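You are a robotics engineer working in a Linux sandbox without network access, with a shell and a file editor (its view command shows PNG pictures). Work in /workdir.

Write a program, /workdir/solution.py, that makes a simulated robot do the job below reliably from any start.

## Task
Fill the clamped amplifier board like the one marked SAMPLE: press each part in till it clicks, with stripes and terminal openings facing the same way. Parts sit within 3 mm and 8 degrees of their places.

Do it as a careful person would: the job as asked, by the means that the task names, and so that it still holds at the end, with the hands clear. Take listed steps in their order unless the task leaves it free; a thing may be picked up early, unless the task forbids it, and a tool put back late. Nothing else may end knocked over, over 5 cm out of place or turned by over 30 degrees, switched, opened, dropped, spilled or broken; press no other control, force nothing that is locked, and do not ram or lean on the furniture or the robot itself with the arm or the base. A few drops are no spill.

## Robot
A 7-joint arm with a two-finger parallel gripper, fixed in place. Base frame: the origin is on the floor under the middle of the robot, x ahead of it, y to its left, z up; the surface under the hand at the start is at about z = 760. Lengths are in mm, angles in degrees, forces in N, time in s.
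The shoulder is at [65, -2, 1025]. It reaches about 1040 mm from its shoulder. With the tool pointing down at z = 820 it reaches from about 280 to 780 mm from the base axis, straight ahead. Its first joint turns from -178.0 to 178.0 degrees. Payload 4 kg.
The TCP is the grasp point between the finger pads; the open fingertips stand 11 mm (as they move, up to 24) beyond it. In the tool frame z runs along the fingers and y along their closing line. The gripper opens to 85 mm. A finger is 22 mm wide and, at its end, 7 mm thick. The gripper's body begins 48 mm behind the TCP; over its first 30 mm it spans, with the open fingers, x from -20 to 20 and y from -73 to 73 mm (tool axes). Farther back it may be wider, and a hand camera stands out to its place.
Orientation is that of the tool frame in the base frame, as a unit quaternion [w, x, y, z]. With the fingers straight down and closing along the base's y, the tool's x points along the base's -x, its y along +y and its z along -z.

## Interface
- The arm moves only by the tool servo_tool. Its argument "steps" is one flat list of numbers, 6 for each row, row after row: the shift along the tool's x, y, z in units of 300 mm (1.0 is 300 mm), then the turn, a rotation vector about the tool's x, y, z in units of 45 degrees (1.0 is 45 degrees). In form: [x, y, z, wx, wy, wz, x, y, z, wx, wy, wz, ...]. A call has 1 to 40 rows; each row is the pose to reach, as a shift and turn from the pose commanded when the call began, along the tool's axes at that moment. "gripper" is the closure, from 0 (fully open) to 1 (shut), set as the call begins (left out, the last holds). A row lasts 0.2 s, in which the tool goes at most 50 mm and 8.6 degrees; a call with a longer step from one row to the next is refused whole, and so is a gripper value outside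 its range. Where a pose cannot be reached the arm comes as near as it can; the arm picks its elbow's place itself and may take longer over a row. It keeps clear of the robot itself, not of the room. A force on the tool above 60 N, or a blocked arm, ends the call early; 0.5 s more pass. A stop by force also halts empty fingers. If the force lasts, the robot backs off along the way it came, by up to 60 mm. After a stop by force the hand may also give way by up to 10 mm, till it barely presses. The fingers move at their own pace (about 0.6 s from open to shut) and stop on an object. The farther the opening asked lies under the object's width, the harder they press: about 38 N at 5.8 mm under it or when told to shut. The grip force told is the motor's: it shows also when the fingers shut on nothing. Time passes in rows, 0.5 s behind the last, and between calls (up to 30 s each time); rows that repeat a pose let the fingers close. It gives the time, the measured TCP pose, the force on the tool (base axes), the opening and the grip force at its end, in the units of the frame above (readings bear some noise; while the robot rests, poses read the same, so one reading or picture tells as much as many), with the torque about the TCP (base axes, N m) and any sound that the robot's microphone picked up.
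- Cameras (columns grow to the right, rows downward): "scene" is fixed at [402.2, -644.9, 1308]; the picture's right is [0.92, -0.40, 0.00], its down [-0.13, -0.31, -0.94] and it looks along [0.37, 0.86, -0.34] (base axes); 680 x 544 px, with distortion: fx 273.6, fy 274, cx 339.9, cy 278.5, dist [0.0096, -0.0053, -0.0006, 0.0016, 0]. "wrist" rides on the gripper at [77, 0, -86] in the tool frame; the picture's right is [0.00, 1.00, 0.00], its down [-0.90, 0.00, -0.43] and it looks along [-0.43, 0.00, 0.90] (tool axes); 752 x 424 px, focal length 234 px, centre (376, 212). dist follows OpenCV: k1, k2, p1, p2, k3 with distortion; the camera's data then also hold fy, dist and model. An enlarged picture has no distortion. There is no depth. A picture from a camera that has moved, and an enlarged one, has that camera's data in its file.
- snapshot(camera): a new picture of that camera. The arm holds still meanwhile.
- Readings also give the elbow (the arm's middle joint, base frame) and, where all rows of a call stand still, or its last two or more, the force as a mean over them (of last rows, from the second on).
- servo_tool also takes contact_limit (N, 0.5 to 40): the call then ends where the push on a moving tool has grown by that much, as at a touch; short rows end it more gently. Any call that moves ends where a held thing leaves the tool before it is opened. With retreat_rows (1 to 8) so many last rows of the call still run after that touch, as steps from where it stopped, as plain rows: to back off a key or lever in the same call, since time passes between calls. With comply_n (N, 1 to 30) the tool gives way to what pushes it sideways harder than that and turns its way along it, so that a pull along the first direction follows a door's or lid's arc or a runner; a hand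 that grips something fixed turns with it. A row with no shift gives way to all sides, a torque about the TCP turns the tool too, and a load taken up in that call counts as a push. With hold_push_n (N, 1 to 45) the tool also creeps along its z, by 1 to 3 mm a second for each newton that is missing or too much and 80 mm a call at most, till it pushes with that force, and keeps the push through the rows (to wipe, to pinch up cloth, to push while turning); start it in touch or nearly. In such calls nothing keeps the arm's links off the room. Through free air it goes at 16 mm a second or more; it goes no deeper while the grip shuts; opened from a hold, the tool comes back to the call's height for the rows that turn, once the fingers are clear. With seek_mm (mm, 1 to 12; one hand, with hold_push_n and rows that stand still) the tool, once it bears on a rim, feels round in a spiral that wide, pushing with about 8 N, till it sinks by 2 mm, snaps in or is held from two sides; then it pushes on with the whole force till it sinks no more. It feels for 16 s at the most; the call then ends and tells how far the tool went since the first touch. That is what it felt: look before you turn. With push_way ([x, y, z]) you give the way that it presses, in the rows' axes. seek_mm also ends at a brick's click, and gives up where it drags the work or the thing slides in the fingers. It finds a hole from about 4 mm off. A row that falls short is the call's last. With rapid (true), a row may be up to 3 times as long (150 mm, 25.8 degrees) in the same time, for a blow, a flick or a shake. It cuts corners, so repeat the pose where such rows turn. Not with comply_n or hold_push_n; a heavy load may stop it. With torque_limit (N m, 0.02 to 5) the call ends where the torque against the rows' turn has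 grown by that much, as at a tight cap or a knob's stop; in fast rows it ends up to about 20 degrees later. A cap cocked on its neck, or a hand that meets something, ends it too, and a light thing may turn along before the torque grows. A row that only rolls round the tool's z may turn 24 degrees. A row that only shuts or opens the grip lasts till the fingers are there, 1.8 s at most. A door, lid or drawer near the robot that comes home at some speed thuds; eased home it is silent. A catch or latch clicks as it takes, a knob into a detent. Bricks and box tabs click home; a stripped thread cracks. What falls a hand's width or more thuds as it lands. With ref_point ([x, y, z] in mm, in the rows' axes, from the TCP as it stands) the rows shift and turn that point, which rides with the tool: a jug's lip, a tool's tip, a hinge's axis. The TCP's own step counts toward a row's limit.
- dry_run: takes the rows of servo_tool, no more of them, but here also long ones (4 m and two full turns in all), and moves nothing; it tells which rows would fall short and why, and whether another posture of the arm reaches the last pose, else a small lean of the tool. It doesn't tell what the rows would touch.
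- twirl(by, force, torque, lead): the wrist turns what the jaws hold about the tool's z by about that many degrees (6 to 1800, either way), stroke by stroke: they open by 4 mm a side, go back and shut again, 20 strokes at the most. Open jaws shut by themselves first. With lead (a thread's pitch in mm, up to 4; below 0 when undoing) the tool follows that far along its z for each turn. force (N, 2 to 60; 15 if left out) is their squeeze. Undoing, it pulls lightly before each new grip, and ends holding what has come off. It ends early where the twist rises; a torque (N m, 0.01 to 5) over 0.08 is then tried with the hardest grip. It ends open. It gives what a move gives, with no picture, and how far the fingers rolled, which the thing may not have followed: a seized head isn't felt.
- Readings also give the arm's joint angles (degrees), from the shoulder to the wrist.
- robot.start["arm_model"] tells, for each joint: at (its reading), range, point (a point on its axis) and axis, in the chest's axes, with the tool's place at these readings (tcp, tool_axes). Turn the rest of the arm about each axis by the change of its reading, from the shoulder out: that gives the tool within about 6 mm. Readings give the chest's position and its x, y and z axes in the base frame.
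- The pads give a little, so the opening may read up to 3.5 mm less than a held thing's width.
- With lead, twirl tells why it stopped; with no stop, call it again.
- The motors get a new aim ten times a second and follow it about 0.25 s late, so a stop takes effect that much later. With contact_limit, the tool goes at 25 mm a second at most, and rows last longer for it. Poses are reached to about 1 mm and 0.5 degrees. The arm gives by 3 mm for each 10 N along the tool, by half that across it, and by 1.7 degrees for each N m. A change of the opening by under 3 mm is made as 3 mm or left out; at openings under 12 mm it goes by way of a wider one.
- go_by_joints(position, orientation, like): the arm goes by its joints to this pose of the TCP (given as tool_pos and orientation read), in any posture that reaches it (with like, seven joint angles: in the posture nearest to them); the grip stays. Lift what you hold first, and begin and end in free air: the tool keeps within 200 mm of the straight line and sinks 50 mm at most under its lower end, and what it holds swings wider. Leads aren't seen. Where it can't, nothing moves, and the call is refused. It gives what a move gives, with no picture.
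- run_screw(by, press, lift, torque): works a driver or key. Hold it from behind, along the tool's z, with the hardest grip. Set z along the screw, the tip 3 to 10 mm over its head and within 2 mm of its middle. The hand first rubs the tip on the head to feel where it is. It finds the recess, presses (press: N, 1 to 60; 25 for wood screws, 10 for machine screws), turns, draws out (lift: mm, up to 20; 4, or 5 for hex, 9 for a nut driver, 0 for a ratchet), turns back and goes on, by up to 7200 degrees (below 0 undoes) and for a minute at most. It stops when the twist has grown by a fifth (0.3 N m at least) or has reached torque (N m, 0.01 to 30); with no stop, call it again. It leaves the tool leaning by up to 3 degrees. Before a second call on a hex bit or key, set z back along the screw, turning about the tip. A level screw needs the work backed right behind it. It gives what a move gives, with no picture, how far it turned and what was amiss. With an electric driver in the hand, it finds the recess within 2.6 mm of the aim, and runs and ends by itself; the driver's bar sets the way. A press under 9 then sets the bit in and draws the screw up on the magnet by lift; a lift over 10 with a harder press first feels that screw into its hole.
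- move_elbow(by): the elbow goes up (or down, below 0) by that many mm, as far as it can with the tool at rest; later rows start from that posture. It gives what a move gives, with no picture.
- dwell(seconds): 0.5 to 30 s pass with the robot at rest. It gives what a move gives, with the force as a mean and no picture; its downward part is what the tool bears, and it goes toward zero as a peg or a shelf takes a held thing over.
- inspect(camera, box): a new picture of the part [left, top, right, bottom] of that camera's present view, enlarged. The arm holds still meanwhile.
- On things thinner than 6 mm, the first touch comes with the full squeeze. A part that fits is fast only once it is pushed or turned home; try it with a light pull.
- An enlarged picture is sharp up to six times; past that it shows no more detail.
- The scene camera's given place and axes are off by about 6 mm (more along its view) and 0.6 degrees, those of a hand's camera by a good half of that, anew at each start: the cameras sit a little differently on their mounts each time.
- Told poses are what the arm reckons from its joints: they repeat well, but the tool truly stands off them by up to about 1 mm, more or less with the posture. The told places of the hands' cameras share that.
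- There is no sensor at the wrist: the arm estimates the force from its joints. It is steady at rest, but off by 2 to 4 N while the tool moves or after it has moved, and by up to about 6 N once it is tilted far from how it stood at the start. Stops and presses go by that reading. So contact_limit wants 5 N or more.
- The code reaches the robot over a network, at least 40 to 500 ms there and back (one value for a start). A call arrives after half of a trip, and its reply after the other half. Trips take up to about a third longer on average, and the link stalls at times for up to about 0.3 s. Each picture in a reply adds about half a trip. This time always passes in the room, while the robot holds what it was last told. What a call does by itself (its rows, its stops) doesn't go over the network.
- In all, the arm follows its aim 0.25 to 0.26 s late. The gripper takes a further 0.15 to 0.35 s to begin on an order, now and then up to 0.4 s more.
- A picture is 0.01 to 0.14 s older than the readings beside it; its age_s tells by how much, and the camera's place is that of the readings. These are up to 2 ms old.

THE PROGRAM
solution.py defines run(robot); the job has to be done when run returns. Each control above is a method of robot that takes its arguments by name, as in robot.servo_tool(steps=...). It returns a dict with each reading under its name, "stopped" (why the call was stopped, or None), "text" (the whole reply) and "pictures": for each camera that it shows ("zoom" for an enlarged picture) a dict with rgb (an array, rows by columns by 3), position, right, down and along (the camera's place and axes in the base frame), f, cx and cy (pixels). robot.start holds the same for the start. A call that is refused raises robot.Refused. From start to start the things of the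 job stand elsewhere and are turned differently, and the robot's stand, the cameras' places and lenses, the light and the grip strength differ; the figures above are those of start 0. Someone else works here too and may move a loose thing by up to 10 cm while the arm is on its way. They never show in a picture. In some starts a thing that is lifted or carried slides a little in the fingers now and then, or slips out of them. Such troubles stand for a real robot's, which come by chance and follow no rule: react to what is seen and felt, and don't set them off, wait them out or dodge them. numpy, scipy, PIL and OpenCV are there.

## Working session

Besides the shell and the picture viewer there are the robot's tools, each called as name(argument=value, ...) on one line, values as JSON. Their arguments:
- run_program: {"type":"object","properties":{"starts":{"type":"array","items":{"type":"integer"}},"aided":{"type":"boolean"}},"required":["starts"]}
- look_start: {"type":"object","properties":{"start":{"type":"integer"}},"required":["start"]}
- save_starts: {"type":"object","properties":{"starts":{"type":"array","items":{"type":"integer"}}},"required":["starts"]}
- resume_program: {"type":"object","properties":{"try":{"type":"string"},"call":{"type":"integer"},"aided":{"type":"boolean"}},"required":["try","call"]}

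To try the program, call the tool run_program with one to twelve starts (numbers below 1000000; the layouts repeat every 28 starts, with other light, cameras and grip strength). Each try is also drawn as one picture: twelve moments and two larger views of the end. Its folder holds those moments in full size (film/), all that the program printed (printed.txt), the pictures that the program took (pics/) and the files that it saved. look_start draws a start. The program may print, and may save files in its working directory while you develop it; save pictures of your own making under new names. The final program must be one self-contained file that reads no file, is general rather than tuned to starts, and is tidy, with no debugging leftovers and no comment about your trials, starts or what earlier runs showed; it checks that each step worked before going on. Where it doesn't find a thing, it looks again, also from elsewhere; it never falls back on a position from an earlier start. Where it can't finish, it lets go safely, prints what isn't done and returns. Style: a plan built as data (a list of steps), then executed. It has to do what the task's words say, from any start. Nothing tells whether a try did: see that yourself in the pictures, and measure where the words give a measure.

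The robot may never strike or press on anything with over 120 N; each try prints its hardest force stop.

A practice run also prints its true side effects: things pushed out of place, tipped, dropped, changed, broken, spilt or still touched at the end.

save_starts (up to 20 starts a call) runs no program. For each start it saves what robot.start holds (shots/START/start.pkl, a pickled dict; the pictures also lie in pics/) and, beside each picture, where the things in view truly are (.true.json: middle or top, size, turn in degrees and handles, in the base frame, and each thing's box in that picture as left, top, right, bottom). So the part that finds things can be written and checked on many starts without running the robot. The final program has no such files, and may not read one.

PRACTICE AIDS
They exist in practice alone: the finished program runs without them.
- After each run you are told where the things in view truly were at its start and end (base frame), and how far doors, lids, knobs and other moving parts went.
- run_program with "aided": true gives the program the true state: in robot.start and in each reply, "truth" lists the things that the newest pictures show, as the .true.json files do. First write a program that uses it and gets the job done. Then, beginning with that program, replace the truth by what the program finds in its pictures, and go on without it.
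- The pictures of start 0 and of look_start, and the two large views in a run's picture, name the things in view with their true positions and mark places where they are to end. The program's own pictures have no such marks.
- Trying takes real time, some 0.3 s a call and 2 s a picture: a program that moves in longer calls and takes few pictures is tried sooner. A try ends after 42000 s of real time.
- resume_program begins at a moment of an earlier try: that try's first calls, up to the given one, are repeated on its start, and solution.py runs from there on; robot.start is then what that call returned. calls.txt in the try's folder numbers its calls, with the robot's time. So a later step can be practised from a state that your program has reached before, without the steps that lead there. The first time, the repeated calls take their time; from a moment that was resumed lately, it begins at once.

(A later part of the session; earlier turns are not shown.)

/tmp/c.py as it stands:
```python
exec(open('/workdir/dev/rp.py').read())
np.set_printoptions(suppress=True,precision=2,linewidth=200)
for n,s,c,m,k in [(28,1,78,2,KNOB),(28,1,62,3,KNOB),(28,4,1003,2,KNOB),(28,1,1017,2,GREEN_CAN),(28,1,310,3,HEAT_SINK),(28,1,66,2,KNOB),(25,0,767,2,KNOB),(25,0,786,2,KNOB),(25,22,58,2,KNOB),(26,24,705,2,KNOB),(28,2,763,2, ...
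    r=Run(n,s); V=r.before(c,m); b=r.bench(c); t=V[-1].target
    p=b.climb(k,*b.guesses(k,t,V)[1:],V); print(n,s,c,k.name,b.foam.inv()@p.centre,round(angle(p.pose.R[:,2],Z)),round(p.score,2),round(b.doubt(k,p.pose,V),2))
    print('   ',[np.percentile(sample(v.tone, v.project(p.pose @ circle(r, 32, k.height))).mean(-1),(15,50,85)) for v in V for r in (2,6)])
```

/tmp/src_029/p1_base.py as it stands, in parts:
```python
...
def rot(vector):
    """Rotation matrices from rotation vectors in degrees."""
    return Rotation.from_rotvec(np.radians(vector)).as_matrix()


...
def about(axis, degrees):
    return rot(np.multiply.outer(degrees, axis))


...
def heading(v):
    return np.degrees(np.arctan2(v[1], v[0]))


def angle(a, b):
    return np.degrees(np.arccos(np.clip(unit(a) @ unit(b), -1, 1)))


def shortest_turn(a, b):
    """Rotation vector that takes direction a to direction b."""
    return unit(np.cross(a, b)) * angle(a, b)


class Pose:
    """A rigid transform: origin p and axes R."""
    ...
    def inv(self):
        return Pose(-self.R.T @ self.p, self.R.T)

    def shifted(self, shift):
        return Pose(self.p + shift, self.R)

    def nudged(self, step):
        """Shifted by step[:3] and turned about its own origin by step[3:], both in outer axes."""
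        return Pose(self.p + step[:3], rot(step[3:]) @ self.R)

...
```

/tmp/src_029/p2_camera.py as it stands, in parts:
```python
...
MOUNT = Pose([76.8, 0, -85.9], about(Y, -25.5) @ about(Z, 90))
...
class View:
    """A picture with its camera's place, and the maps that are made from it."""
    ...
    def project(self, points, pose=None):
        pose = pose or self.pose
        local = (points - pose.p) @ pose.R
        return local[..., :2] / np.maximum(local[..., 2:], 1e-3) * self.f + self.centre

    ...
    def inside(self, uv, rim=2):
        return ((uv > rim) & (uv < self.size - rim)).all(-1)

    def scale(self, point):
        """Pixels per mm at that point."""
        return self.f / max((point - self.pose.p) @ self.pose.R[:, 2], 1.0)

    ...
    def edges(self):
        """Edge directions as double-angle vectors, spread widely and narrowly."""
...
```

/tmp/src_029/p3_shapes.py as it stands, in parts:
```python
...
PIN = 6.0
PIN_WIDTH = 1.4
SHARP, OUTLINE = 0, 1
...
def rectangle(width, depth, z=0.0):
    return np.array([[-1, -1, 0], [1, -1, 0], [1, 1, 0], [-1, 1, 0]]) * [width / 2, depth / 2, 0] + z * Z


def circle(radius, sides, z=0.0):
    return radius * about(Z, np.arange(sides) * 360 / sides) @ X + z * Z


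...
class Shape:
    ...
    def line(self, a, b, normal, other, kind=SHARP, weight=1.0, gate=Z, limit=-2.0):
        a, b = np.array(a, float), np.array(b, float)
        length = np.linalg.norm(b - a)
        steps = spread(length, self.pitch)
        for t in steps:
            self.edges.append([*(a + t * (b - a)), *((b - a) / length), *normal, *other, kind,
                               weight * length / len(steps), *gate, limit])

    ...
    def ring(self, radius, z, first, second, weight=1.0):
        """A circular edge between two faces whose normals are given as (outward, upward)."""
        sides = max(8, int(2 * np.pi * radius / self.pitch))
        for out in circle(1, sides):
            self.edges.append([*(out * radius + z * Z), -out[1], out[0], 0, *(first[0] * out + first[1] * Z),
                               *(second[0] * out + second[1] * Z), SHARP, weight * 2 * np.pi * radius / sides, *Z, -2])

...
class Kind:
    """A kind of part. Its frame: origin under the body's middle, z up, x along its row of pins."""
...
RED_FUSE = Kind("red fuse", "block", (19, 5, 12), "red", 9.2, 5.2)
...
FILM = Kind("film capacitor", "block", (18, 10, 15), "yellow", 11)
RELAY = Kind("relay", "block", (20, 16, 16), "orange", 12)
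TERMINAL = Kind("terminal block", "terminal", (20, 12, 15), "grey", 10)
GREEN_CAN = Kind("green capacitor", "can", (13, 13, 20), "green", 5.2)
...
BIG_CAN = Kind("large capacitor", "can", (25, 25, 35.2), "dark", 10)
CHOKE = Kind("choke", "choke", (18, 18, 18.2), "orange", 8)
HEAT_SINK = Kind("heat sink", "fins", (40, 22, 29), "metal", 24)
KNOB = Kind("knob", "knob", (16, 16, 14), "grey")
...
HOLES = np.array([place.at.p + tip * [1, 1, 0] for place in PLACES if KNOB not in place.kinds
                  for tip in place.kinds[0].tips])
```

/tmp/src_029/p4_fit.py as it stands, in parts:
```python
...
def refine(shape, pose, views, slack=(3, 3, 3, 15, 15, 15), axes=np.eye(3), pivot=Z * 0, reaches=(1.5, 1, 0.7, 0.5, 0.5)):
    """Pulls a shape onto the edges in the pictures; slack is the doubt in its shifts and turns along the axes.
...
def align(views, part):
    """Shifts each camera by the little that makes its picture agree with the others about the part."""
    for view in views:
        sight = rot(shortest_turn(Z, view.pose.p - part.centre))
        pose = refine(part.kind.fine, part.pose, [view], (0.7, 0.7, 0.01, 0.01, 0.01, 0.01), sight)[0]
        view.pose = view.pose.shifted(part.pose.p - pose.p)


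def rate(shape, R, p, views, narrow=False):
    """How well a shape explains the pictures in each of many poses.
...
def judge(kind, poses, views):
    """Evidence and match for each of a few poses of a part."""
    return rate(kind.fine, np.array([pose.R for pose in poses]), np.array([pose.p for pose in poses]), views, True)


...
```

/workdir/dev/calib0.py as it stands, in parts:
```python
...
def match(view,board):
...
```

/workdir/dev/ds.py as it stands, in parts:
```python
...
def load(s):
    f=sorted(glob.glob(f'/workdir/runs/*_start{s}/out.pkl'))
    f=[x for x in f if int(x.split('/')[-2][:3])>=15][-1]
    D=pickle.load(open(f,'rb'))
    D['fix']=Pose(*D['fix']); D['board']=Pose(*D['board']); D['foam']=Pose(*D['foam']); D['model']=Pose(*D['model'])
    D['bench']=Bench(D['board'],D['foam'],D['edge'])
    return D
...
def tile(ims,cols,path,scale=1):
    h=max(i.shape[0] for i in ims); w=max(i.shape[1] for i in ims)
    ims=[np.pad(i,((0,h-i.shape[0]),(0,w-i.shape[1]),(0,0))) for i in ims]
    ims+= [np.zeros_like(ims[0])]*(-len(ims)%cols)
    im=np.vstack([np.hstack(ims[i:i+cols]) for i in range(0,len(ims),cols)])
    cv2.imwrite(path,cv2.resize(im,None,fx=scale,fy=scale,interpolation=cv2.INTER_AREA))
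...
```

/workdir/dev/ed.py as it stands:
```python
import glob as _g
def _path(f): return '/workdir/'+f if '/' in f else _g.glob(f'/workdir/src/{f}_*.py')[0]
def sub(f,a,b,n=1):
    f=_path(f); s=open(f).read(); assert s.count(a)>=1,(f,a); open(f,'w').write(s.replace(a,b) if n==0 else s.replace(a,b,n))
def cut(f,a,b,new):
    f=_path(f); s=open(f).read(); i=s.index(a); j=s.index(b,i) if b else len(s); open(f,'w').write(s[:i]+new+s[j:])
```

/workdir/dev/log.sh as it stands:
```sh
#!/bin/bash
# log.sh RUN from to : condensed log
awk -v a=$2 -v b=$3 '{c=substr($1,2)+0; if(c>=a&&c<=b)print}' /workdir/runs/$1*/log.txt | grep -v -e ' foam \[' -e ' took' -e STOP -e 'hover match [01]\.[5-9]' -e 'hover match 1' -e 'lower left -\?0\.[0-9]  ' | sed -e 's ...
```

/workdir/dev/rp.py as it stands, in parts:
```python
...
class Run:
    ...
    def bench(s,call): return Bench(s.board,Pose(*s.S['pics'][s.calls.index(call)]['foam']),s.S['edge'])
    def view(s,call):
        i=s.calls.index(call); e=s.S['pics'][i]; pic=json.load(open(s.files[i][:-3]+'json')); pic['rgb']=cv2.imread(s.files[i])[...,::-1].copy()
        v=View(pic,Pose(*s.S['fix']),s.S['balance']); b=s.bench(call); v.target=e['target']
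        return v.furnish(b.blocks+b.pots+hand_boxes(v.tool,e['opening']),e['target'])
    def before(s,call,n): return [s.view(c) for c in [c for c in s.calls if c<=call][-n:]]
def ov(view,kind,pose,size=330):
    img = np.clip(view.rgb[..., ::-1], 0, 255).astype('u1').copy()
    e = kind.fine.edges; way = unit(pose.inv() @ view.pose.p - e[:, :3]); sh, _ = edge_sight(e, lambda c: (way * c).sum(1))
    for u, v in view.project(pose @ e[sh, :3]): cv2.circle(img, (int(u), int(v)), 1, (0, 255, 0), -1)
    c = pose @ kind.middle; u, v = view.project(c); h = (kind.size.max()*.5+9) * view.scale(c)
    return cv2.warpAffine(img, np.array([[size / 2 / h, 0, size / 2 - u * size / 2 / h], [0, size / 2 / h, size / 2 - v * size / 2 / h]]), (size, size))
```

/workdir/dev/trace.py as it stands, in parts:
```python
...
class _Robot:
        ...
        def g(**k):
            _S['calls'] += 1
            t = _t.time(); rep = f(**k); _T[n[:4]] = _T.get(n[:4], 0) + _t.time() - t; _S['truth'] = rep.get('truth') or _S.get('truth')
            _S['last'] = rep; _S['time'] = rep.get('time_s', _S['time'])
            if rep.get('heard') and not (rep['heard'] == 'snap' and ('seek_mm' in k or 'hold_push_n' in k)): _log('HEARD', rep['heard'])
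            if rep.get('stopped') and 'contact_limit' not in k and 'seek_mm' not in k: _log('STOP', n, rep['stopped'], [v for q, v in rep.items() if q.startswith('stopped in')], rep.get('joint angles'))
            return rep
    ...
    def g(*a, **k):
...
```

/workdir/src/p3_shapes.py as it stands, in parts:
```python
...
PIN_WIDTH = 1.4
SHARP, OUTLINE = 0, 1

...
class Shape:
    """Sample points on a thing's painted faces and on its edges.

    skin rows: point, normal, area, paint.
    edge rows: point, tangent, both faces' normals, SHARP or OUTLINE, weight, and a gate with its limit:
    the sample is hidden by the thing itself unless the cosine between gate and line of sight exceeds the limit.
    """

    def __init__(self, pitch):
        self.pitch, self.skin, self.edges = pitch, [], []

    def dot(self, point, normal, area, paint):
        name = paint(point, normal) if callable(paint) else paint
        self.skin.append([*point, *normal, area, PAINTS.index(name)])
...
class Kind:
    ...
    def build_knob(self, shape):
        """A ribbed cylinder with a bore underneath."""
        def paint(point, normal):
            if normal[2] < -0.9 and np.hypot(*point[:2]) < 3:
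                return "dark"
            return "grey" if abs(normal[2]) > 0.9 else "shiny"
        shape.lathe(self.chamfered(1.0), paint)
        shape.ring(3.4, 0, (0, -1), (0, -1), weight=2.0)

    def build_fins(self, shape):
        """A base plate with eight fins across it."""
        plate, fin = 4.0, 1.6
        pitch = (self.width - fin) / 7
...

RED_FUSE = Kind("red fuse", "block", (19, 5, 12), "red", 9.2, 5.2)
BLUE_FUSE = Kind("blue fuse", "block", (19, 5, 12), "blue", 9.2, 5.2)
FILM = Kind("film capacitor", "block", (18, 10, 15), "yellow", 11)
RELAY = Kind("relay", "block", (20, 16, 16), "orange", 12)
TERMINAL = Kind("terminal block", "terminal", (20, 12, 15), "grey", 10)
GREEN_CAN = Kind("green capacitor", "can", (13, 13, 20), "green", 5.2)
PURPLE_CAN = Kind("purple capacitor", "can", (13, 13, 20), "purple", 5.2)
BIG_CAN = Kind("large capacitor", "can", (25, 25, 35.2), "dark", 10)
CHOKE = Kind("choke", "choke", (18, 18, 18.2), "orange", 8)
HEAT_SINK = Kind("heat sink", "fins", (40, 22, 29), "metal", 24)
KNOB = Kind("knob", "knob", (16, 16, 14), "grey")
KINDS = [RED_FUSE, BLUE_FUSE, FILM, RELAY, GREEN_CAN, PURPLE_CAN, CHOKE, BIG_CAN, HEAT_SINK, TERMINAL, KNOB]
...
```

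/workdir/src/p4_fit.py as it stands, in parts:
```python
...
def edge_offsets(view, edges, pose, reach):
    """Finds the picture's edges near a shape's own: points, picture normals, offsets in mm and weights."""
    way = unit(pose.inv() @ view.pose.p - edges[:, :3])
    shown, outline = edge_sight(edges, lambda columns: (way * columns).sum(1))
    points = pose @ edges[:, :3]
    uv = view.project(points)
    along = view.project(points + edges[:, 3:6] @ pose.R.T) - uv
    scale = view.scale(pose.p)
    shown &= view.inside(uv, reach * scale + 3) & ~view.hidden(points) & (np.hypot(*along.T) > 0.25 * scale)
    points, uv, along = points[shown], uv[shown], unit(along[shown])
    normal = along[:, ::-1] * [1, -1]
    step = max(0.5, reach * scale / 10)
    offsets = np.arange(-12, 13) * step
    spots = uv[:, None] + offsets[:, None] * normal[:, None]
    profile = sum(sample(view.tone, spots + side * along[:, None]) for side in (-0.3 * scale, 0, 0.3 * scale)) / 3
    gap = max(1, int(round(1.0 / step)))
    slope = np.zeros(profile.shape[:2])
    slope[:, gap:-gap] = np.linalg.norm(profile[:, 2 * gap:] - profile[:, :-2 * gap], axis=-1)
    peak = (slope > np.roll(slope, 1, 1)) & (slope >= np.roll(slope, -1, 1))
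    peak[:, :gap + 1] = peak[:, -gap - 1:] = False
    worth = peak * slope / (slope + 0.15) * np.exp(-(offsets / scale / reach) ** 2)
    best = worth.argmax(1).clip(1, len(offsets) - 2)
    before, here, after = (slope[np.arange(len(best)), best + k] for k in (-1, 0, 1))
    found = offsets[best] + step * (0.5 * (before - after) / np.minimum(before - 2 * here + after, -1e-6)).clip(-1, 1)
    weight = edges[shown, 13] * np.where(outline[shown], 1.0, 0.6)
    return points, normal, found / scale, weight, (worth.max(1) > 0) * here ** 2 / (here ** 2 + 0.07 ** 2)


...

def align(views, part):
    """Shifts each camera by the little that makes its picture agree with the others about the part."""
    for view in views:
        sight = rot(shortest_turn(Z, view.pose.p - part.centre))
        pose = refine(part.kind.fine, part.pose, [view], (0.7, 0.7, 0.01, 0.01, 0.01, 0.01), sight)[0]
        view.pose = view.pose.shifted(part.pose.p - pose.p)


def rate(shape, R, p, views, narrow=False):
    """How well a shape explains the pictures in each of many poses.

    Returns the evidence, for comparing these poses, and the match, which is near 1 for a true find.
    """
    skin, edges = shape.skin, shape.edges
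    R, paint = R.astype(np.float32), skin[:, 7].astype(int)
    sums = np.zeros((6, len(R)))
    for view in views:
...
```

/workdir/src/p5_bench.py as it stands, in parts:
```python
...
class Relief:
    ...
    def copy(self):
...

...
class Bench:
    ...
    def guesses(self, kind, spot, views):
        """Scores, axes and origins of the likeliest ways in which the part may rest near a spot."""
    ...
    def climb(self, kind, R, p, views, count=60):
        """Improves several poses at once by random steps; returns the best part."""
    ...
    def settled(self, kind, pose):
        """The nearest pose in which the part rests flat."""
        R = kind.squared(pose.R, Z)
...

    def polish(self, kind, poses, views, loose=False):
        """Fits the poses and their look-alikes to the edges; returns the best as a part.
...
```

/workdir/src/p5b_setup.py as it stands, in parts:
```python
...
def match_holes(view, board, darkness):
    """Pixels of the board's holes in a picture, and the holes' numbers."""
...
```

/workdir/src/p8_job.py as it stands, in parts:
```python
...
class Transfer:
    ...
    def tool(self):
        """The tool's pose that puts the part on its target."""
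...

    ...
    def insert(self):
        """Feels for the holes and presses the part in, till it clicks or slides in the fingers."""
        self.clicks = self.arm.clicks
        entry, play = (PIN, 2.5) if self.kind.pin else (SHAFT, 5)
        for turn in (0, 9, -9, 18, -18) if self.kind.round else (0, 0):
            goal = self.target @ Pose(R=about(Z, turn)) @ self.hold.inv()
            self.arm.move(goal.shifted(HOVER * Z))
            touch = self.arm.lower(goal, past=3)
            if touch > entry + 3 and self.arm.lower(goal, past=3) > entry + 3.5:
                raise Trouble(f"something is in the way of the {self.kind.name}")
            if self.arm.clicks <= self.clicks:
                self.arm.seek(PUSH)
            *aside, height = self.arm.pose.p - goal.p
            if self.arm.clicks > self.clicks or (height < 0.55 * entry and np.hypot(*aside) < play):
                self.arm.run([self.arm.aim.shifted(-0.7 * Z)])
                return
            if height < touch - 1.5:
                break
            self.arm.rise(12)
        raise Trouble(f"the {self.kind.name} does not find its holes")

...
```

View /tmp/g.jpg

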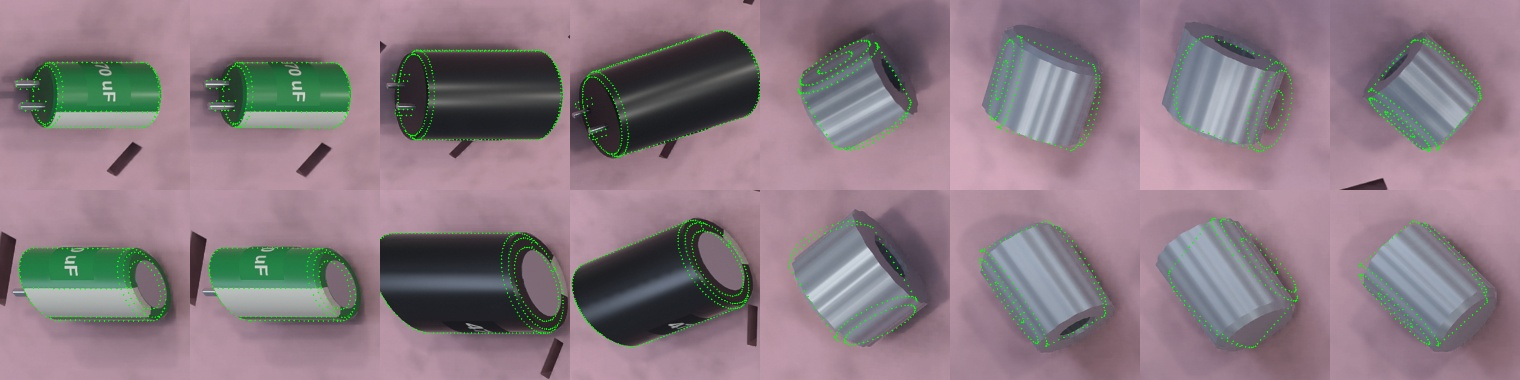

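```bash
cd /workdir && python - <<'E'
exec(open('/workdir/dev/ed.py').read())
sub('p3','SHARP, OUTLINE = 0, 1','SHARP, OUTLINE, GRAIN = 0, 1, 2')
sub('p3',"both faces' normals, SHARP or OUTLINE, weight, and a gate with its limit:\n    the sample is hidden by the thing itself unless the cosine between gate and line of sight exceeds the limit.",
 "both faces' normals, type, weight, and a gate with its limit: the sample is hidden\n    by the thing itself unless the cosine between gate and line of sight exceeds the limit. An edge of the type\n    OUTLINE shows only against the background; GRAIN stands for a texture and tells a direction, not a place.")
sub('p3','''        shape.ring(3.4, 0, (0, -1), (0, -1), weight=2.0)
''','''        shape.ring(3.4, 0, (0, -1), (0, -1), weight=2.0)
        for out in circle(1, 20):
            foot = out * self.width / 2
            shape.line(foot + 2 * Z, foot + (self.height - 2) * Z, out, out, GRAIN, 0.7, out, 0.6)
''')
sub('p4','''    shown &= view.inside(uv, reach''','''    shown &= edges[:, 12] != GRAIN
    shown &= view.inside(uv, reach''')
E
cat > /tmp/s.py <<'E'
exec(open('/workdir/dev/rp.py').read())
np.set_printoptions(suppress=True,precision=1,linewidth=200)
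r=Run(29,11); ims=[];big=[]
for c,m,kind in[(948,2,BIG_CAN),(1035,2,BIG_CAN),(1184,2,KNOB),(1199,2,KNOB),(1214,2,KNOB),(1248,2,KNOB)]:
    W=r.before(c,m); B=r.bench(c); p=B.climb(kind,*B.guesses(kind,W[-1].target,W)[1:],W); s0=p.score; align(W,p); p=B.polish(kind,[p.pose],W)
    print(c,round(s0,2),round(p.score,2),B.foam.inv()@p.centre,p.pose.R[:,0])
    if kind is KNOB: ims+=[ov(v,kind,p.pose,190) for v in W]
    else:
        big+=[ov(v,kind,p.pose,380) for v in W]; print(judge(kind,[p.pose@Pose(R=about(Z,a)) for a in range(-60,61,10)],W)[0])
cv2.imwrite('/tmp/g.jpg',np.vstack([np.hstack(ims),np.hstack(big)]))
E
timeout 500 python /tmp/s.py; timeout 400 python /tmp/c.py | grep -v array; dev/log.sh 029_start11 1021 1045 | head -8
```

```text
948 0.63 0.66 [-34.7  35.2  12.6] [ 0.8 -0.1 -0.6]
[159.9 159.4 164.2 164.5 160.9 160.1 174.2 171.1 145.5 158.6 135.  137.9 136.4]
1035 0.64 0.66 [-35.5  34.7  12.6] [ 0.7 -0.2 -0.6]
[152.7 155.8 159.2 160.  158.1 157.6 173.3 170.7 146.8 156.3 127.9 134.3 129.7]
1184 0.65 0.68 [-26.6 -46.2   7.8] [ 0.8  0.3 -0.5]
1199 0.68 0.72 [-22.8 -47.6   7.9] [-0.9  0.4  0.2]
1214 0.66 0.7 [-26.  -49.    7.9] [ 0.8 -0.4 -0.5]
1248 0.71 0.71 [-22.9 -46.5   8. ] [ 0.4 -0.1 -0.9]
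28 1 78 knob [-53.86 135.76  -5.93] 0 0.24 0.3
28 1 62 knob [234.99 188.59  -2.91] 114 -0.08 0.12
28 4 1003 knob [237.06 189.94  -4.56] 90 0.23 0.3
28 1 1017 green capacitor [-85.41 134.8   -2.98] 0 0.13 0.5
28 1 310 heat sink [330.05 147.49  -1.9 ] 90 0.49 0.0
28 1 66 knob [-77.21 -68.49   7.  ] 0 0.91 0.0
25 0 767 knob [ -46.08 -105.63   -4.81] 90 0.66 0.0
25 0 786 knob [-11.58   2.3    8.02] 90 0.56 0.0
25 22 58 knob [132.17  59.49  -5.2 ] 90 0.66 0.0
26 24 705 knob [-49.56  99.13  -5.74] 0 0.95 0.0
28 2 763 knob [-128.28  -69.48   -6.  ] 0 0.93 0.0
26 19 64 knob [-115.02   17.62    7.01] 0 0.98 0.0
[1021] TROUBLE the pins of the large cap do not find the slot J [35. 77. -5. 26. 30. 109. 39.]
[1024] L 0.2 touch
[1035] large cap at [-35.5 34.7 12. ] t90 s0.58 m1.0 4 E [0.3 1.4 1.3] y-1 t90
[1035] == C2
[1043] large cap at [-36. 34.8 12.3] t90 s0.58 m0.5 3 E [0.4 0.6 1.6] y-1 t90
[1043] PLAN stand large cap lean 45 w 25.0 m0.46
```

View /tmp/g.jpg

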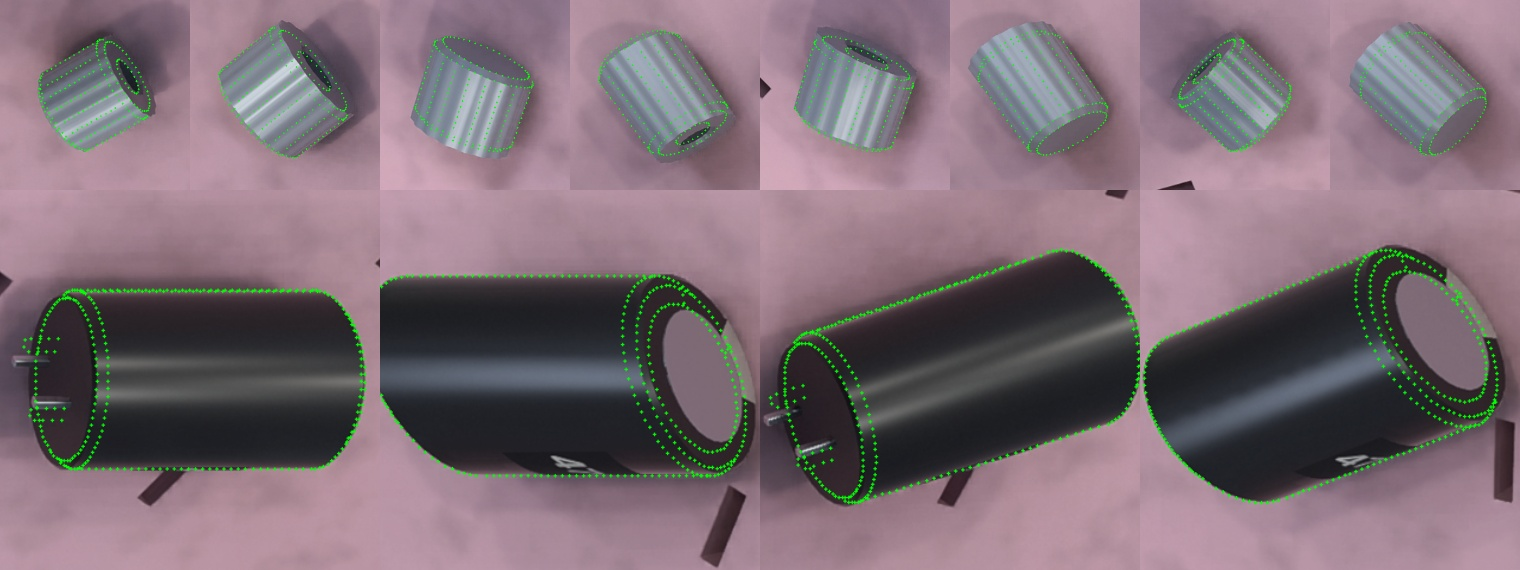

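```bash
cd /workdir && cat > /tmp/s.py <<'E'
exec(open('/workdir/dev/rp.py').read())
np.set_printoptions(suppress=True,precision=2,linewidth=200)
for n,s in [(29,11),(29,8),(28,5),(29,9)]:
    r=Run(n,s); V=[]
    for i,e in enumerate(r.S['pics']):
        if e['foam'] is not None: break
        pic=json.load(open(r.files[i][:-3]+'json')); pic['rgb']=cv2.imread(r.files[i])[...,::-1].copy()
        V.append(View(pic,Pose(),r.S['balance']))
    fix=Pose(*r.S['fix']); print(n,s,fix.p)
    for v in V:
        px,h=max((match_holes(v,r.board,d) for d in (.5,.6,.7)),key=lambda m:len(m[1]))
        if len(h)<12: continue
        cam=v.tool@MOUNT@fix; P=r.board@HOLES[h]
        def f(x): return (v.project(P,Pose(r.board.p).nudged(x)@Pose(-r.board.p)@cam)-px).ravel()/v.scale(r.board.p)
        o=least_squares(f,np.zeros(6),loss='soft_l1',f_scale=.1)
        print('  ',len(h),'shift',o.x[:3],'rot',o.x[3:],'rms',np.abs(o.fun).mean().round(2),np.abs(o.fun).max().round(2),'yaw',round(heading(v.tool.R[:,0])),'lean',round(angle(v.tool.R[:,2],-Z)))
E
timeout 500 python /tmp/s.py
```

```text
29 11 [ 2.68  0.28 -0.15]
   30 shift [ 0.26 -0.07 -0.46] rot [-0.32 -0.19  0.  ] rms 0.04 0.16 yaw 144 lean 0
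   32 shift [ 0.04 -0.14 -0.13] rot [-0.19  0.    0.04] rms 0.05 0.24 yaw 51 lean 0
   30 shift [0.15 0.03 0.37] rot [ 0.01 -0.21 -0.01] rms 0.05 0.16 yaw -41 lean 0
   33 shift [0.17 1.31 1.57] rot [-0.1  -0.09  0.04] rms 0.03 0.1 yaw -26 lean 45
   30 shift [-0.18 -0.32 -0.25] rot [-0.05 -0.18 -0.01] rms 0.03 0.1 yaw -66 lean 15
   32 shift [-0.1  0.   0.1] rot [-0.01 -0.02 -0.08] rms 0.03 0.13 yaw 6 lean 18
   31 shift [ 0.06 -0.35 -0.06] rot [-0.25 -0.07  0.01] rms 0.04 0.18 yaw 92 lean 21
29 8 [3.33 2.38 4.07]
   29 shift [0.04 0.09 0.13] rot [ 0.23 -0.05 -0.04] rms 0.04 0.34 yaw 144 lean 0
   31 shift [-0.01  0.32  0.15] rot [0.01 0.   0.  ] rms 0.04 0.12 yaw 52 lean 0
   30 shift [-0.12 -0.16 -0.28] rot [0.03 0.02 0.  ] rms 0.05 0.17 yaw -41 lean 0
   24 shift [-0.08 -0.46 -0.87] rot [-0.03 -0.   -0.  ] rms 0.03 0.1 yaw -26 lean 45
   31 shift [0.26 0.35 0.07] rot [-0.02  0.09  0.02] rms 0.04 0.3 yaw -66 lean 15
   30 shift [ 0.14 -0.16 -0.06] rot [ 0.03  0.05 -0.  ] rms 0.04 0.13 yaw 6 lean 18
   30 shift [-0.24  0.07  0.26] rot [ 0.    0.04 -0.01] rms 0.05 0.15 yaw 93 lean 21
28 5 [0.89 1.13 6.09]
   29 shift [-0.13  0.05  0.18] rot [-0.09  0.09 -0.01] rms 0.07 0.18 yaw 135 lean 0
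   31 shift [ 0.31 -0.    0.47] rot [ 0.01 -0.01 -0.04] rms 0.03 0.16 yaw 109 lean 32
   30 shift [-0.36  0.14  0.09] rot [-0.06  0.07  0.01] rms 0.05 0.19 yaw 42 lean 0
   30 shift [ 0.25 -0.07 -0.11] rot [-0.05  0.14 -0.  ] rms 0.04 0.22 yaw -51 lean 0
   29 shift [-0.14 -0.28 -0.39] rot [-0.11  0.12  0.03] rms 0.05 0.37 yaw -37 lean 45
   28 shift [ 0.11  0.11 -0.1 ] rot [-0.38  0.11 -0.01] rms 0.06 0.44 yaw -75 lean 15
29 9 [ 0.27 -0.84 -1.18]
   29 shift [0.07 0.14 0.1 ] rot [ 0.05 -0.11 -0.01] rms 0.04 0.16 yaw 149 lean 0
   31 shift [-0.    0.04 -0.08] rot [ 0.21 -0.13  0.01] rms 0.03 0.14 yaw 56 lean 0
   29 shift [0.17 0.04 0.04] rot [ 0.11 -0.07  0.01] rms 0.04 0.11 yaw -36 lean 0
   23 shift [-0.06 -0.25 -0.1 ] rot [ 0.05  0.02 -0.02] rms 0.04 0.14 yaw -22 lean 45
   27 shift [ 0.08 -0.03 -0.13] rot [ 0.07 -0.08  0.01] rms 0.05 0.27 yaw -62 lean 15
   30 shift [-0.28  0.08 -0.07] rot [-0.01  0.06 -0.02] rms 0.04 0.12 yaw 11 lean 18
   30 shift [0.02 0.02 0.1 ] rot [ 0.1  -0.08  0.01] rms 0.04 0.11 yaw 97 lean 21
```

```bash
cd /workdir && python - <<'E'
exec(open('/workdir/dev/ed.py').read())
cut('p4','def align(','def rate(','''def align(views, part):
    """Shifts each camera by the little that makes its picture agree with the others about the part."""
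    shape, grid = part.kind.fine, 0.5 * (np.indices((9, 9)).reshape(2, -1).T - 4) @ np.eye(2, 3)
    for view in views:
        sight = rot(shortest_turn(Z, view.pose.p - part.centre))
        shifts = grid @ sight.T
        evidence = rate(shape, np.tile(part.pose.R, (len(grid), 1, 1)), part.pose.p + shifts, [view], True)[0]
        start = part.pose.shifted(shifts[(evidence - 0.015 * np.abs(evidence) * (grid ** 2).sum(1)).argmax()])
        pose = refine(shape, start, [view], (0.5, 0.5, 0.01, 0.01, 0.01, 0.01), sight, reaches=(0.7, 0.5))[0]
        view.pose = view.pose.shifted(part.pose.p - pose.p)


''')
E
timeout 500 python /tmp/s.py >/dev/null; cat > /tmp/s.py <<'E'
exec(open('/workdir/dev/rp.py').read())
np.set_printoptions(suppress=True,precision=1,linewidth=200)
r=Run(29,11); ims=[];big=[]
for c,m,kind in[(948,2,BIG_CAN),(1035,2,BIG_CAN),(1184,2,KNOB),(1199,2,KNOB),(644,2,GREEN_CAN),(793,2,GREEN_CAN)]:
    W=r.before(c,m); B=r.bench(c); p=B.climb(kind,*B.guesses(kind,W[-1].target,W)[1:],W); s0=p.score; P=[v.pose.p for v in W]; align(W,p); p=B.polish(kind,[p.pose],W)
    print(c,round(s0,2),round(p.score,2),B.foam.inv()@p.centre,p.pose.R[:,0],[v.pose.p-q for v,q in zip(W,P)])
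    if kind is not BIG_CAN: ims+=[ov(v,kind,p.pose,190) for v in W]
    else:
        big+=[ov(v,kind,p.pose,380) for v in W]; print(judge(kind,[p.pose@Pose(R=about(Z,a)) for a in range(-60,61,10)],W)[0])
cv2.imwrite('/tmp/g.jpg',np.vstack([np.hstack(ims),np.hstack(big)]))
E
timeout 500 python /tmp/s.py
```

```text
948 0.63 0.66 [-34.7  35.3  12.5] [ 0.7 -0.1 -0.6] [array([ 0.4, -0. , -0.2]), array([-0.1,  0. ,  0. ])]
[157.8 158.9 164.2 164.  160.8 160.4 175.3 171.  145.2 165.2 135.7 136.8 139.3]
1035 0.64 0.65 [-35.5  34.7  12.6] [ 0.8 -0.2 -0.6] [array([ 0.1, -0. , -0. ]), array([-0.1,  0.1,  0. ])]
[151.5 154.3 157.  160.5 157.7 156.2 171.8 170.4 162.2 153.6 127.  132.7 128.4]
1184 0.65 0.7 [-26.7 -46.1   7.9] [ 0.8  0.2 -0.5] [array([0.1, 0.1, 0. ]), array([ 0. , -0.5,  0.2])]
1199 0.68 0.74 [-22.8 -47.5   7.8] [ 0.9 -0.4 -0.1] [array([ 0.6, -0.6, -0.2]), array([ 0.,  0., -0.])]
644 0.55 0.74 [ 9.3 -1.7  6.4] [-0.5  0.2  0.8] [array([ 0.6, -1. ,  0. ]), array([-0.,  0.,  0.])]
793 0.59 0.74 [ 9.1 -1.7  6.5] [-0.5  0.1  0.8] [array([ 0.2, -0.9,  0.3]), array([-0.4,  0.3,  0.1])]
```

View /tmp/g.jpg

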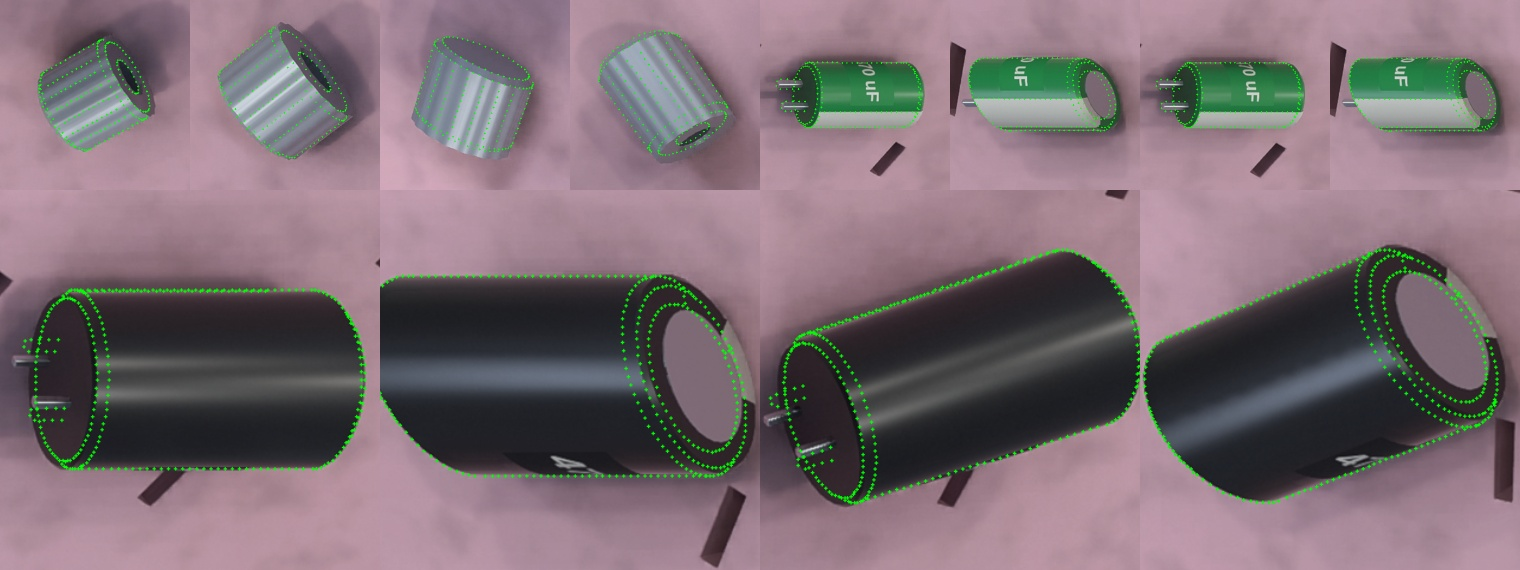

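```bash
cd /workdir && cat > /tmp/s.py <<'E'
exec(open('/workdir/dev/rp.py').read())
import re
np.set_printoptions(suppress=True,precision=2,linewidth=200)
ims=[]
for base in (BIG_CAN,):
  K=[Kind(base.name,base.style,(base.width,base.depth,base.height+d),base.paint,base.spacing) for d in (0,.8,1.6,2.4)]
  for n,s in [(29,11),(29,8),(29,9),(29,12),(29,14)]:
    r=Run(n,s); cnt=0
    for line in open(r.dir+'/log.txt'):
        m=re.match(r'\[(\d+) .*study '+base.name+' at \[(.*?)\] tilt 90',line)
        if not m or float(m[2].split()[2])<5: continue
        c=int(m[1]); st=r.S['states'].get(c)
        if not st: continue
        pose=Pose(*st['parts'][-1][1]); B=r.bench(c); out=[]
        for k in K:
            W=r.before(c,2); p=B.polish(k,[B.settled(k,pose.shifted(d*pose.R[:,2])) for d in(-2,0,1)],W); align(W,p); p=B.polish(k,[p.pose],W); out.append((round(p.score,2),round(heading((pose.inv()@p.pose).R[:,0]))))
            if k is K[2] and len(ims)<8: ims+=[ov(v,k,p.pose,380) for v in W]
        print(s,c,out,flush=True); cnt+=1
        if cnt>=2: break
cv2.imwrite('/tmp/g.jpg',np.vstack([np.hstack(ims[:4]),np.hstack(ims[4:8])]))
E
timeout 560 python /tmp/s.py | sed 's/np.float64//g'
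```

```text
11 204 [((0.71), 0), ((0.77), 0), ((0.82), 0), ((0.76), 0)]
11 931 [((0.73), 0), ((0.84), 0), ((0.85), 1), ((0.78), 0)]
8 377 [((0.8), 1), ((0.87), 1), ((0.87), 1), ((0.8), 1)]
8 866 [((0.77), 0), ((0.8), -1), ((0.85), 0), ((0.8), -1)]
9 524 [((0.7), 0), ((0.78), 0), ((0.79), 0), ((0.73), 0)]
9 581 [((0.8), -1), ((0.87), -1), ((0.86), -1), ((0.79), -1)]
12 632 [((0.77), 1), ((0.83), 2), ((0.85), 1), ((0.79), 1)]
12 1253 [((0.75), -1), ((0.8), -1), ((0.82), -1), ((0.77), -1)]
14 836 [((0.8), 0), ((0.87), 0), ((0.9), 0), ((0.83), 0)]/tmp/s.py:10: SyntaxWarning: invalid escape sequence '\['
  m=re.match(r'\[(\d+) .*study '+base.name+' at \[(.*?)\] tilt 90',line)
```

View /tmp/g.jpg

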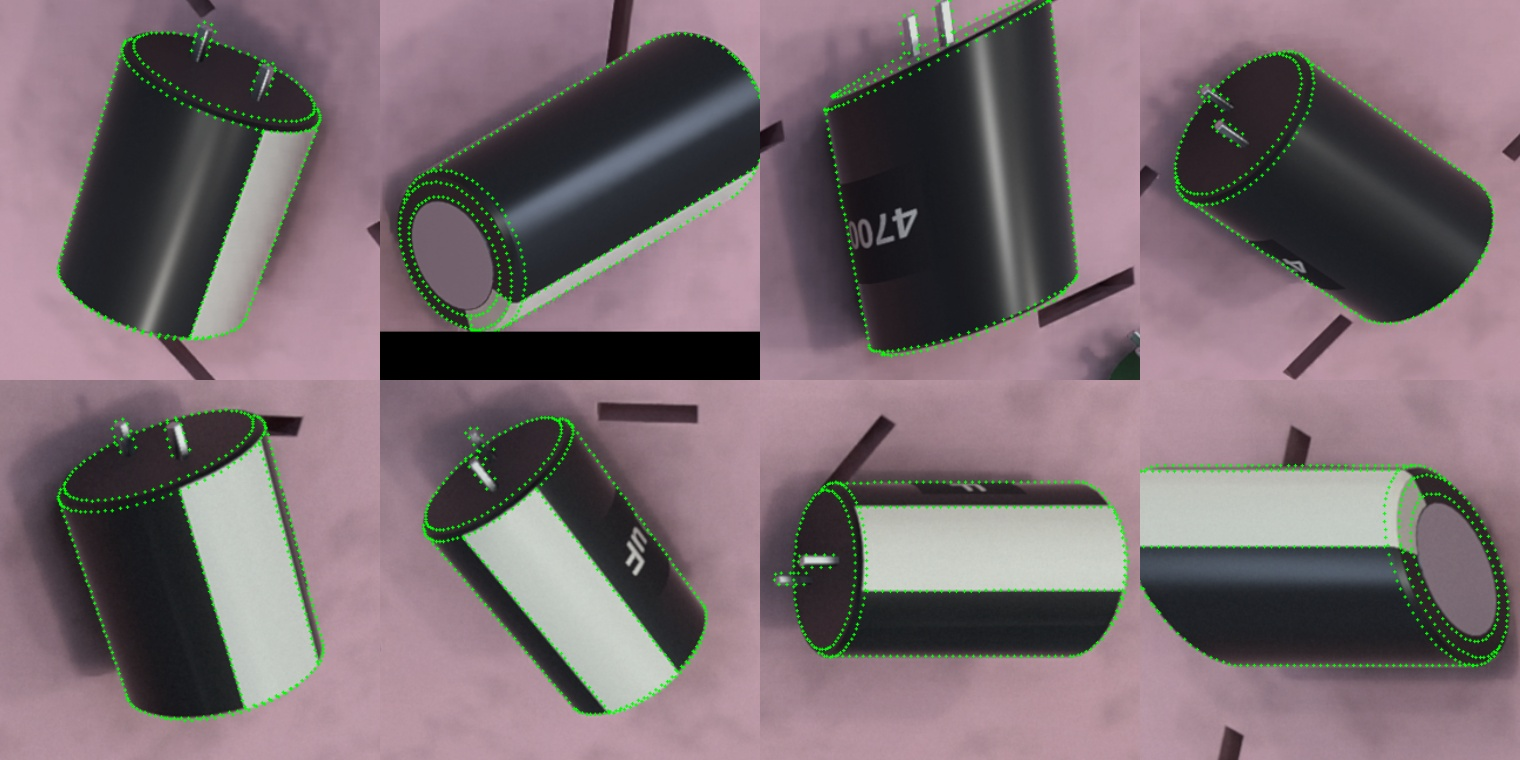

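```bash
cd /workdir && cat > /tmp/s.py <<'E'
exec(open('/workdir/dev/rp.py').read())
import re
np.set_printoptions(suppress=True,precision=2,linewidth=200)
D=(-.5,0,.5,1,1.5,2); RS=[Run(n,s) for n,s in [(29,8),(29,9),(29,12),(29,14)]]
for base in (RED_FUSE,FILM,RELAY,TERMINAL,GREEN_CAN,CHOKE,HEAT_SINK,KNOB):
  K=[Kind(base.name,base.style,(base.width,base.depth,base.height+d),base.paint,base.spacing,base.pin_width) for d in D]; out=[]
  for r in RS+([Run(29,11)] if base is KNOB else []):
    cnt=0
    for line in open(r.dir+'/log.txt'):
        m=re.match(r'\[(\d+) .*study '+base.name+r' at \[(.*?)\] tilt 90',line)
        if not m: continue
        c=int(m[1]); st=r.S['states'].get(c)
        if not st or st['parts'][-1][0]!=base.name: continue
        pose=Pose(*st['parts'][-1][1]); W=r.before(c,2); row=[]
        if base is KNOB: B=r.bench(c); pose=B.climb(base,*B.guesses(base,W[-1].target,W)[1:],W).pose
        for k in K:
            sc=0
            for v in W:
                Q=[refine(k.fine,pose.shifted(-d*(k.height-base.height)*pose.R[:,2]),[v],(1,1,1,.5,.5,.5),pivot=k.middle,reaches=(1,.7,.5)) for d in (0,1)]
                sc+=max(q[1] for q in Q)/2
            row.append(sc)
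        out.append(row); cnt+=1
        if cnt>=3: break
  print(base.name,len(out),np.mean(out,0).round(3).tolist(),flush=True)
E
timeout 570 python /tmp/s.py; grep -n "PIN\b" src/*.py | cut -c1-170
```

```text
red fuse 9 [0.701, 0.747, 0.763, 0.733, 0.671, 0.662]
film capacitor 12 [0.714, 0.768, 0.804, 0.774, 0.676, 0.661]
relay 11 [0.718, 0.788, 0.846, 0.839, 0.738, 0.693]
terminal block 12 [0.602, 0.65, 0.698, 0.698, 0.64, 0.587]
green capacitor 12 [0.675, 0.699, 0.749, 0.783, 0.755, 0.689]
choke 12 [0.71, 0.769, 0.822, 0.824, 0.724, 0.659]
heat sink 4 [0.846, 0.858, 0.868, 0.868, 0.853, 0.835]
knob 3 [0.447, 0.452, 0.501, 0.519, 0.542, 0.532]
src/p3_shapes.py:5:PIN = 6.0
src/p3_shapes.py:125:        corners, length, weight = rectangle(width, PIN_WIDTH), PIN - 1, 3.0 if self.pitch < 2 else 1.5
src/p3_shapes.py:152:        self.pin = PIN if spacing else 0.0
src/p8_job.py:158:            if left > PIN + 3:
src/p8_job.py:169:        entry, play = (PIN, 2.5) if self.kind.pin else (SHAFT, 5)
```

```bash
cd /workdir && python - <<'E'
exec(open('/workdir/dev/ed.py').read())
sub('p3','PIN = 6.0','PIN = 5.2')
sub('p3','rectangle(width, PIN_WIDTH), PIN - 1,','rectangle(width, PIN_WIDTH), PIN,')
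sub('p3','(19, 5, 12)','(19, 5, 12.6)',0)
sub('p3','(18, 10, 15)','(18, 10, 15.7)')
sub('p3','(20, 16, 16), "orange"','(20, 16, 16.7), "orange"')
sub('p3','(20, 12, 15)','(20, 12, 15.7)')
sub('p3','(13, 13, 20)','(13, 13, 21)',0)
sub('p3','(25, 25, 35.2)','(25, 25, 36.3)')
sub('p3','(18, 18, 18.2)','(18, 18, 18.9)')
sub('p3','(40, 22, 29)','(40, 22, 29.8)')
sub('p3','(16, 16, 14)','(16, 16, 15)')
sub('p8','height < 0.55 * entry','height < 0.5 * entry')
E
for s in 8 9 12 14; do dev/log.sh 029_start$s 0 9999 | grep -A9 "PLAN insert knob" | grep -e " L " -e seek -e INS -e push| tr '\n' ' '; echo; done
cat > /tmp/s.py <<'E'
exec(open('/workdir/dev/rp.py').read())
np.set_printoptions(suppress=True,precision=1,linewidth=200)
r=Run(29,11); ims=[];big=[]
for c,m,kind in[(948,2,BIG_CAN),(1035,2,BIG_CAN),(1184,2,KNOB),(1199,2,KNOB),(644,2,GREEN_CAN),(793,2,GREEN_CAN)]:
    W=r.before(c,m); B=r.bench(c); p=B.climb(kind,*B.guesses(kind,W[-1].target,W)[1:],W); s0=p.score; P=[v.pose.p for v in W]; align(W,p); p=B.polish(kind,[p.pose],W)
    print(c,round(s0,2),round(p.score,2),B.foam.inv()@p.centre,p.pose.R[:,0],[v.pose.p-q for v,q in zip(W,P)])
    if kind is BIG_CAN: print(judge(kind,[p.pose@Pose(R=about(Z,a)) for a in range(-60,61,10)],W)[0])
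E
timeout 500 python /tmp/s.py; timeout 400 python /tmp/c.py | grep -v array
```

```text
[102] L 1.9 touch [103] seek [0.4, -0.5, -7.6] None sank [104] INS knob 0 off [0.7 -0.4 -7. ] [108] L 2.2 touch [109] push snap [-6.0, -9.1, 38.8] 1 [909] L 1.3 touch [910] seek [-0.8, 0.4, -7.8] snap sank [911] INS knob 14 off [-1.1 -0.1 -5.8] [915] L 2.4 touch [916] push snap [-2.0, -2.2, 4.2] 15 
[106] L 1.9 touch [107] seek [0.0, -0.2, -7.9] None sank [108] INS knob 0 off [-0.1 0. -6.2] [112] L 2.5 touch [113] push snap [-6.4, -10.4, 38.9] 1 [130] L 0.9 touch [131] seek [0.2, -0.7, -7.7] snap sank [132] INS knob 2 off [0.6 -0.2 -6.9] [148] L -0.9 touch 
[169] seek [-0.1, -0.8, -8.0] None sank [170] INS knob 0 off [0.4 -0.3 -7.2] [290] seek [-0.3, -0.3, -9.4] snap sank [291] INS knob 2 off [0.3 -0. -8.5] [306] L -1.1 
[121] L 0.8 touch [122] seek [0.1, -0.2, -6.5] None sank [123] INS knob 1 off [0. -0.3 -5.6] [127] L 2.6 touch [128] push snap [-5.4, -10.2, 36.1] 2 [753] L 0.7 touch [754] seek [-0.3, -1.4, -7.2] None sank [755] INS knob 13 off [1.1 -1.3 -6.7] [759] L 2.5 touch [760] push snap [-6.7, -8.1, 38.3] 14 
948 0.65 0.78 [-34.6  35.2  11.9] [ 0.2 -0.  -1. ] [array([ 0.6, -0.2, -0.2]), array([-0.1,  0.3,  0.2])]
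[182.4 184.  180.  179.2 192.5 194.3 212.6 198.9 191.3 188.2 203.6 199.  195.9]
1035 0.65 0.73 [-35.6  35.   12.2] [ 0.7 -0.1 -0.7] [array([ 0.5, -0.2, -0.2]), array([-0.1,  0.4,  0.2])]
[182.1 189.8 199.5 195.2 189.8 188.8 203.2 197.7 176.4 186.2 158.4 160.4 162.8]
1184 0.69 0.74 [-27.  -46.1   7.9] [-0.7 -0.2  0.7] [array([-0. ,  0.5, -0.1]), array([-0.2, -0.1,  0.1])]
1199 0.75 0.78 [-22.7 -48.    7.9] [-0.9  0.4  0.1] [array([ 0.5, -0.5, -0.2]), array([-0.,  0.,  0.])]
644 0.64 0.84 [ 8.8 -1.4  6.4] [-0.5  0.1  0.8] [array([ 0.4, -0.1, -0.2]), array([-0.1,  0.8,  0.6])]
793 0.6 0.84 [ 9.8 -2.   6.2] [-0.5  0.1  0.8] [array([ 0.6, -1.2,  0.1]), array([0., 0., 0.])]
28 1 78 knob [-53.72 135.49  -5.45] 0 0.24 0.3
28 1 62 knob [234.99 190.64  -5.45] 102 -0.14 0.18
28 4 1003 knob [237.33 189.15  -5.  ] 90 0.28 0.3
28 1 1017 green capacitor [-85.19 135.08  -2.58] 0 0.14 0.5
28 1 310 heat sink [333.04 146.86  -1.8 ] 90 0.48 0.0
28 1 66 knob [-76.97 -68.61   7.24] 0 0.94 0.0
25 0 767 knob [ -46.32 -105.53   -5.1 ] 90 0.69 0.0
25 0 786 knob [-12.15   1.65   7.88] 90 0.67 0.0
25 22 58 knob [132.09  59.47  -5.01] 90 0.67 0.0
26 24 705 knob [-49.76  99.01  -5.6 ] 0 1.0 0.0
28 2 763 knob [-128.03  -69.66   -5.66] 0 0.93 0.0
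26 19 64 knob [-115.13   17.64    6.33] 2 0.97 0.0
```

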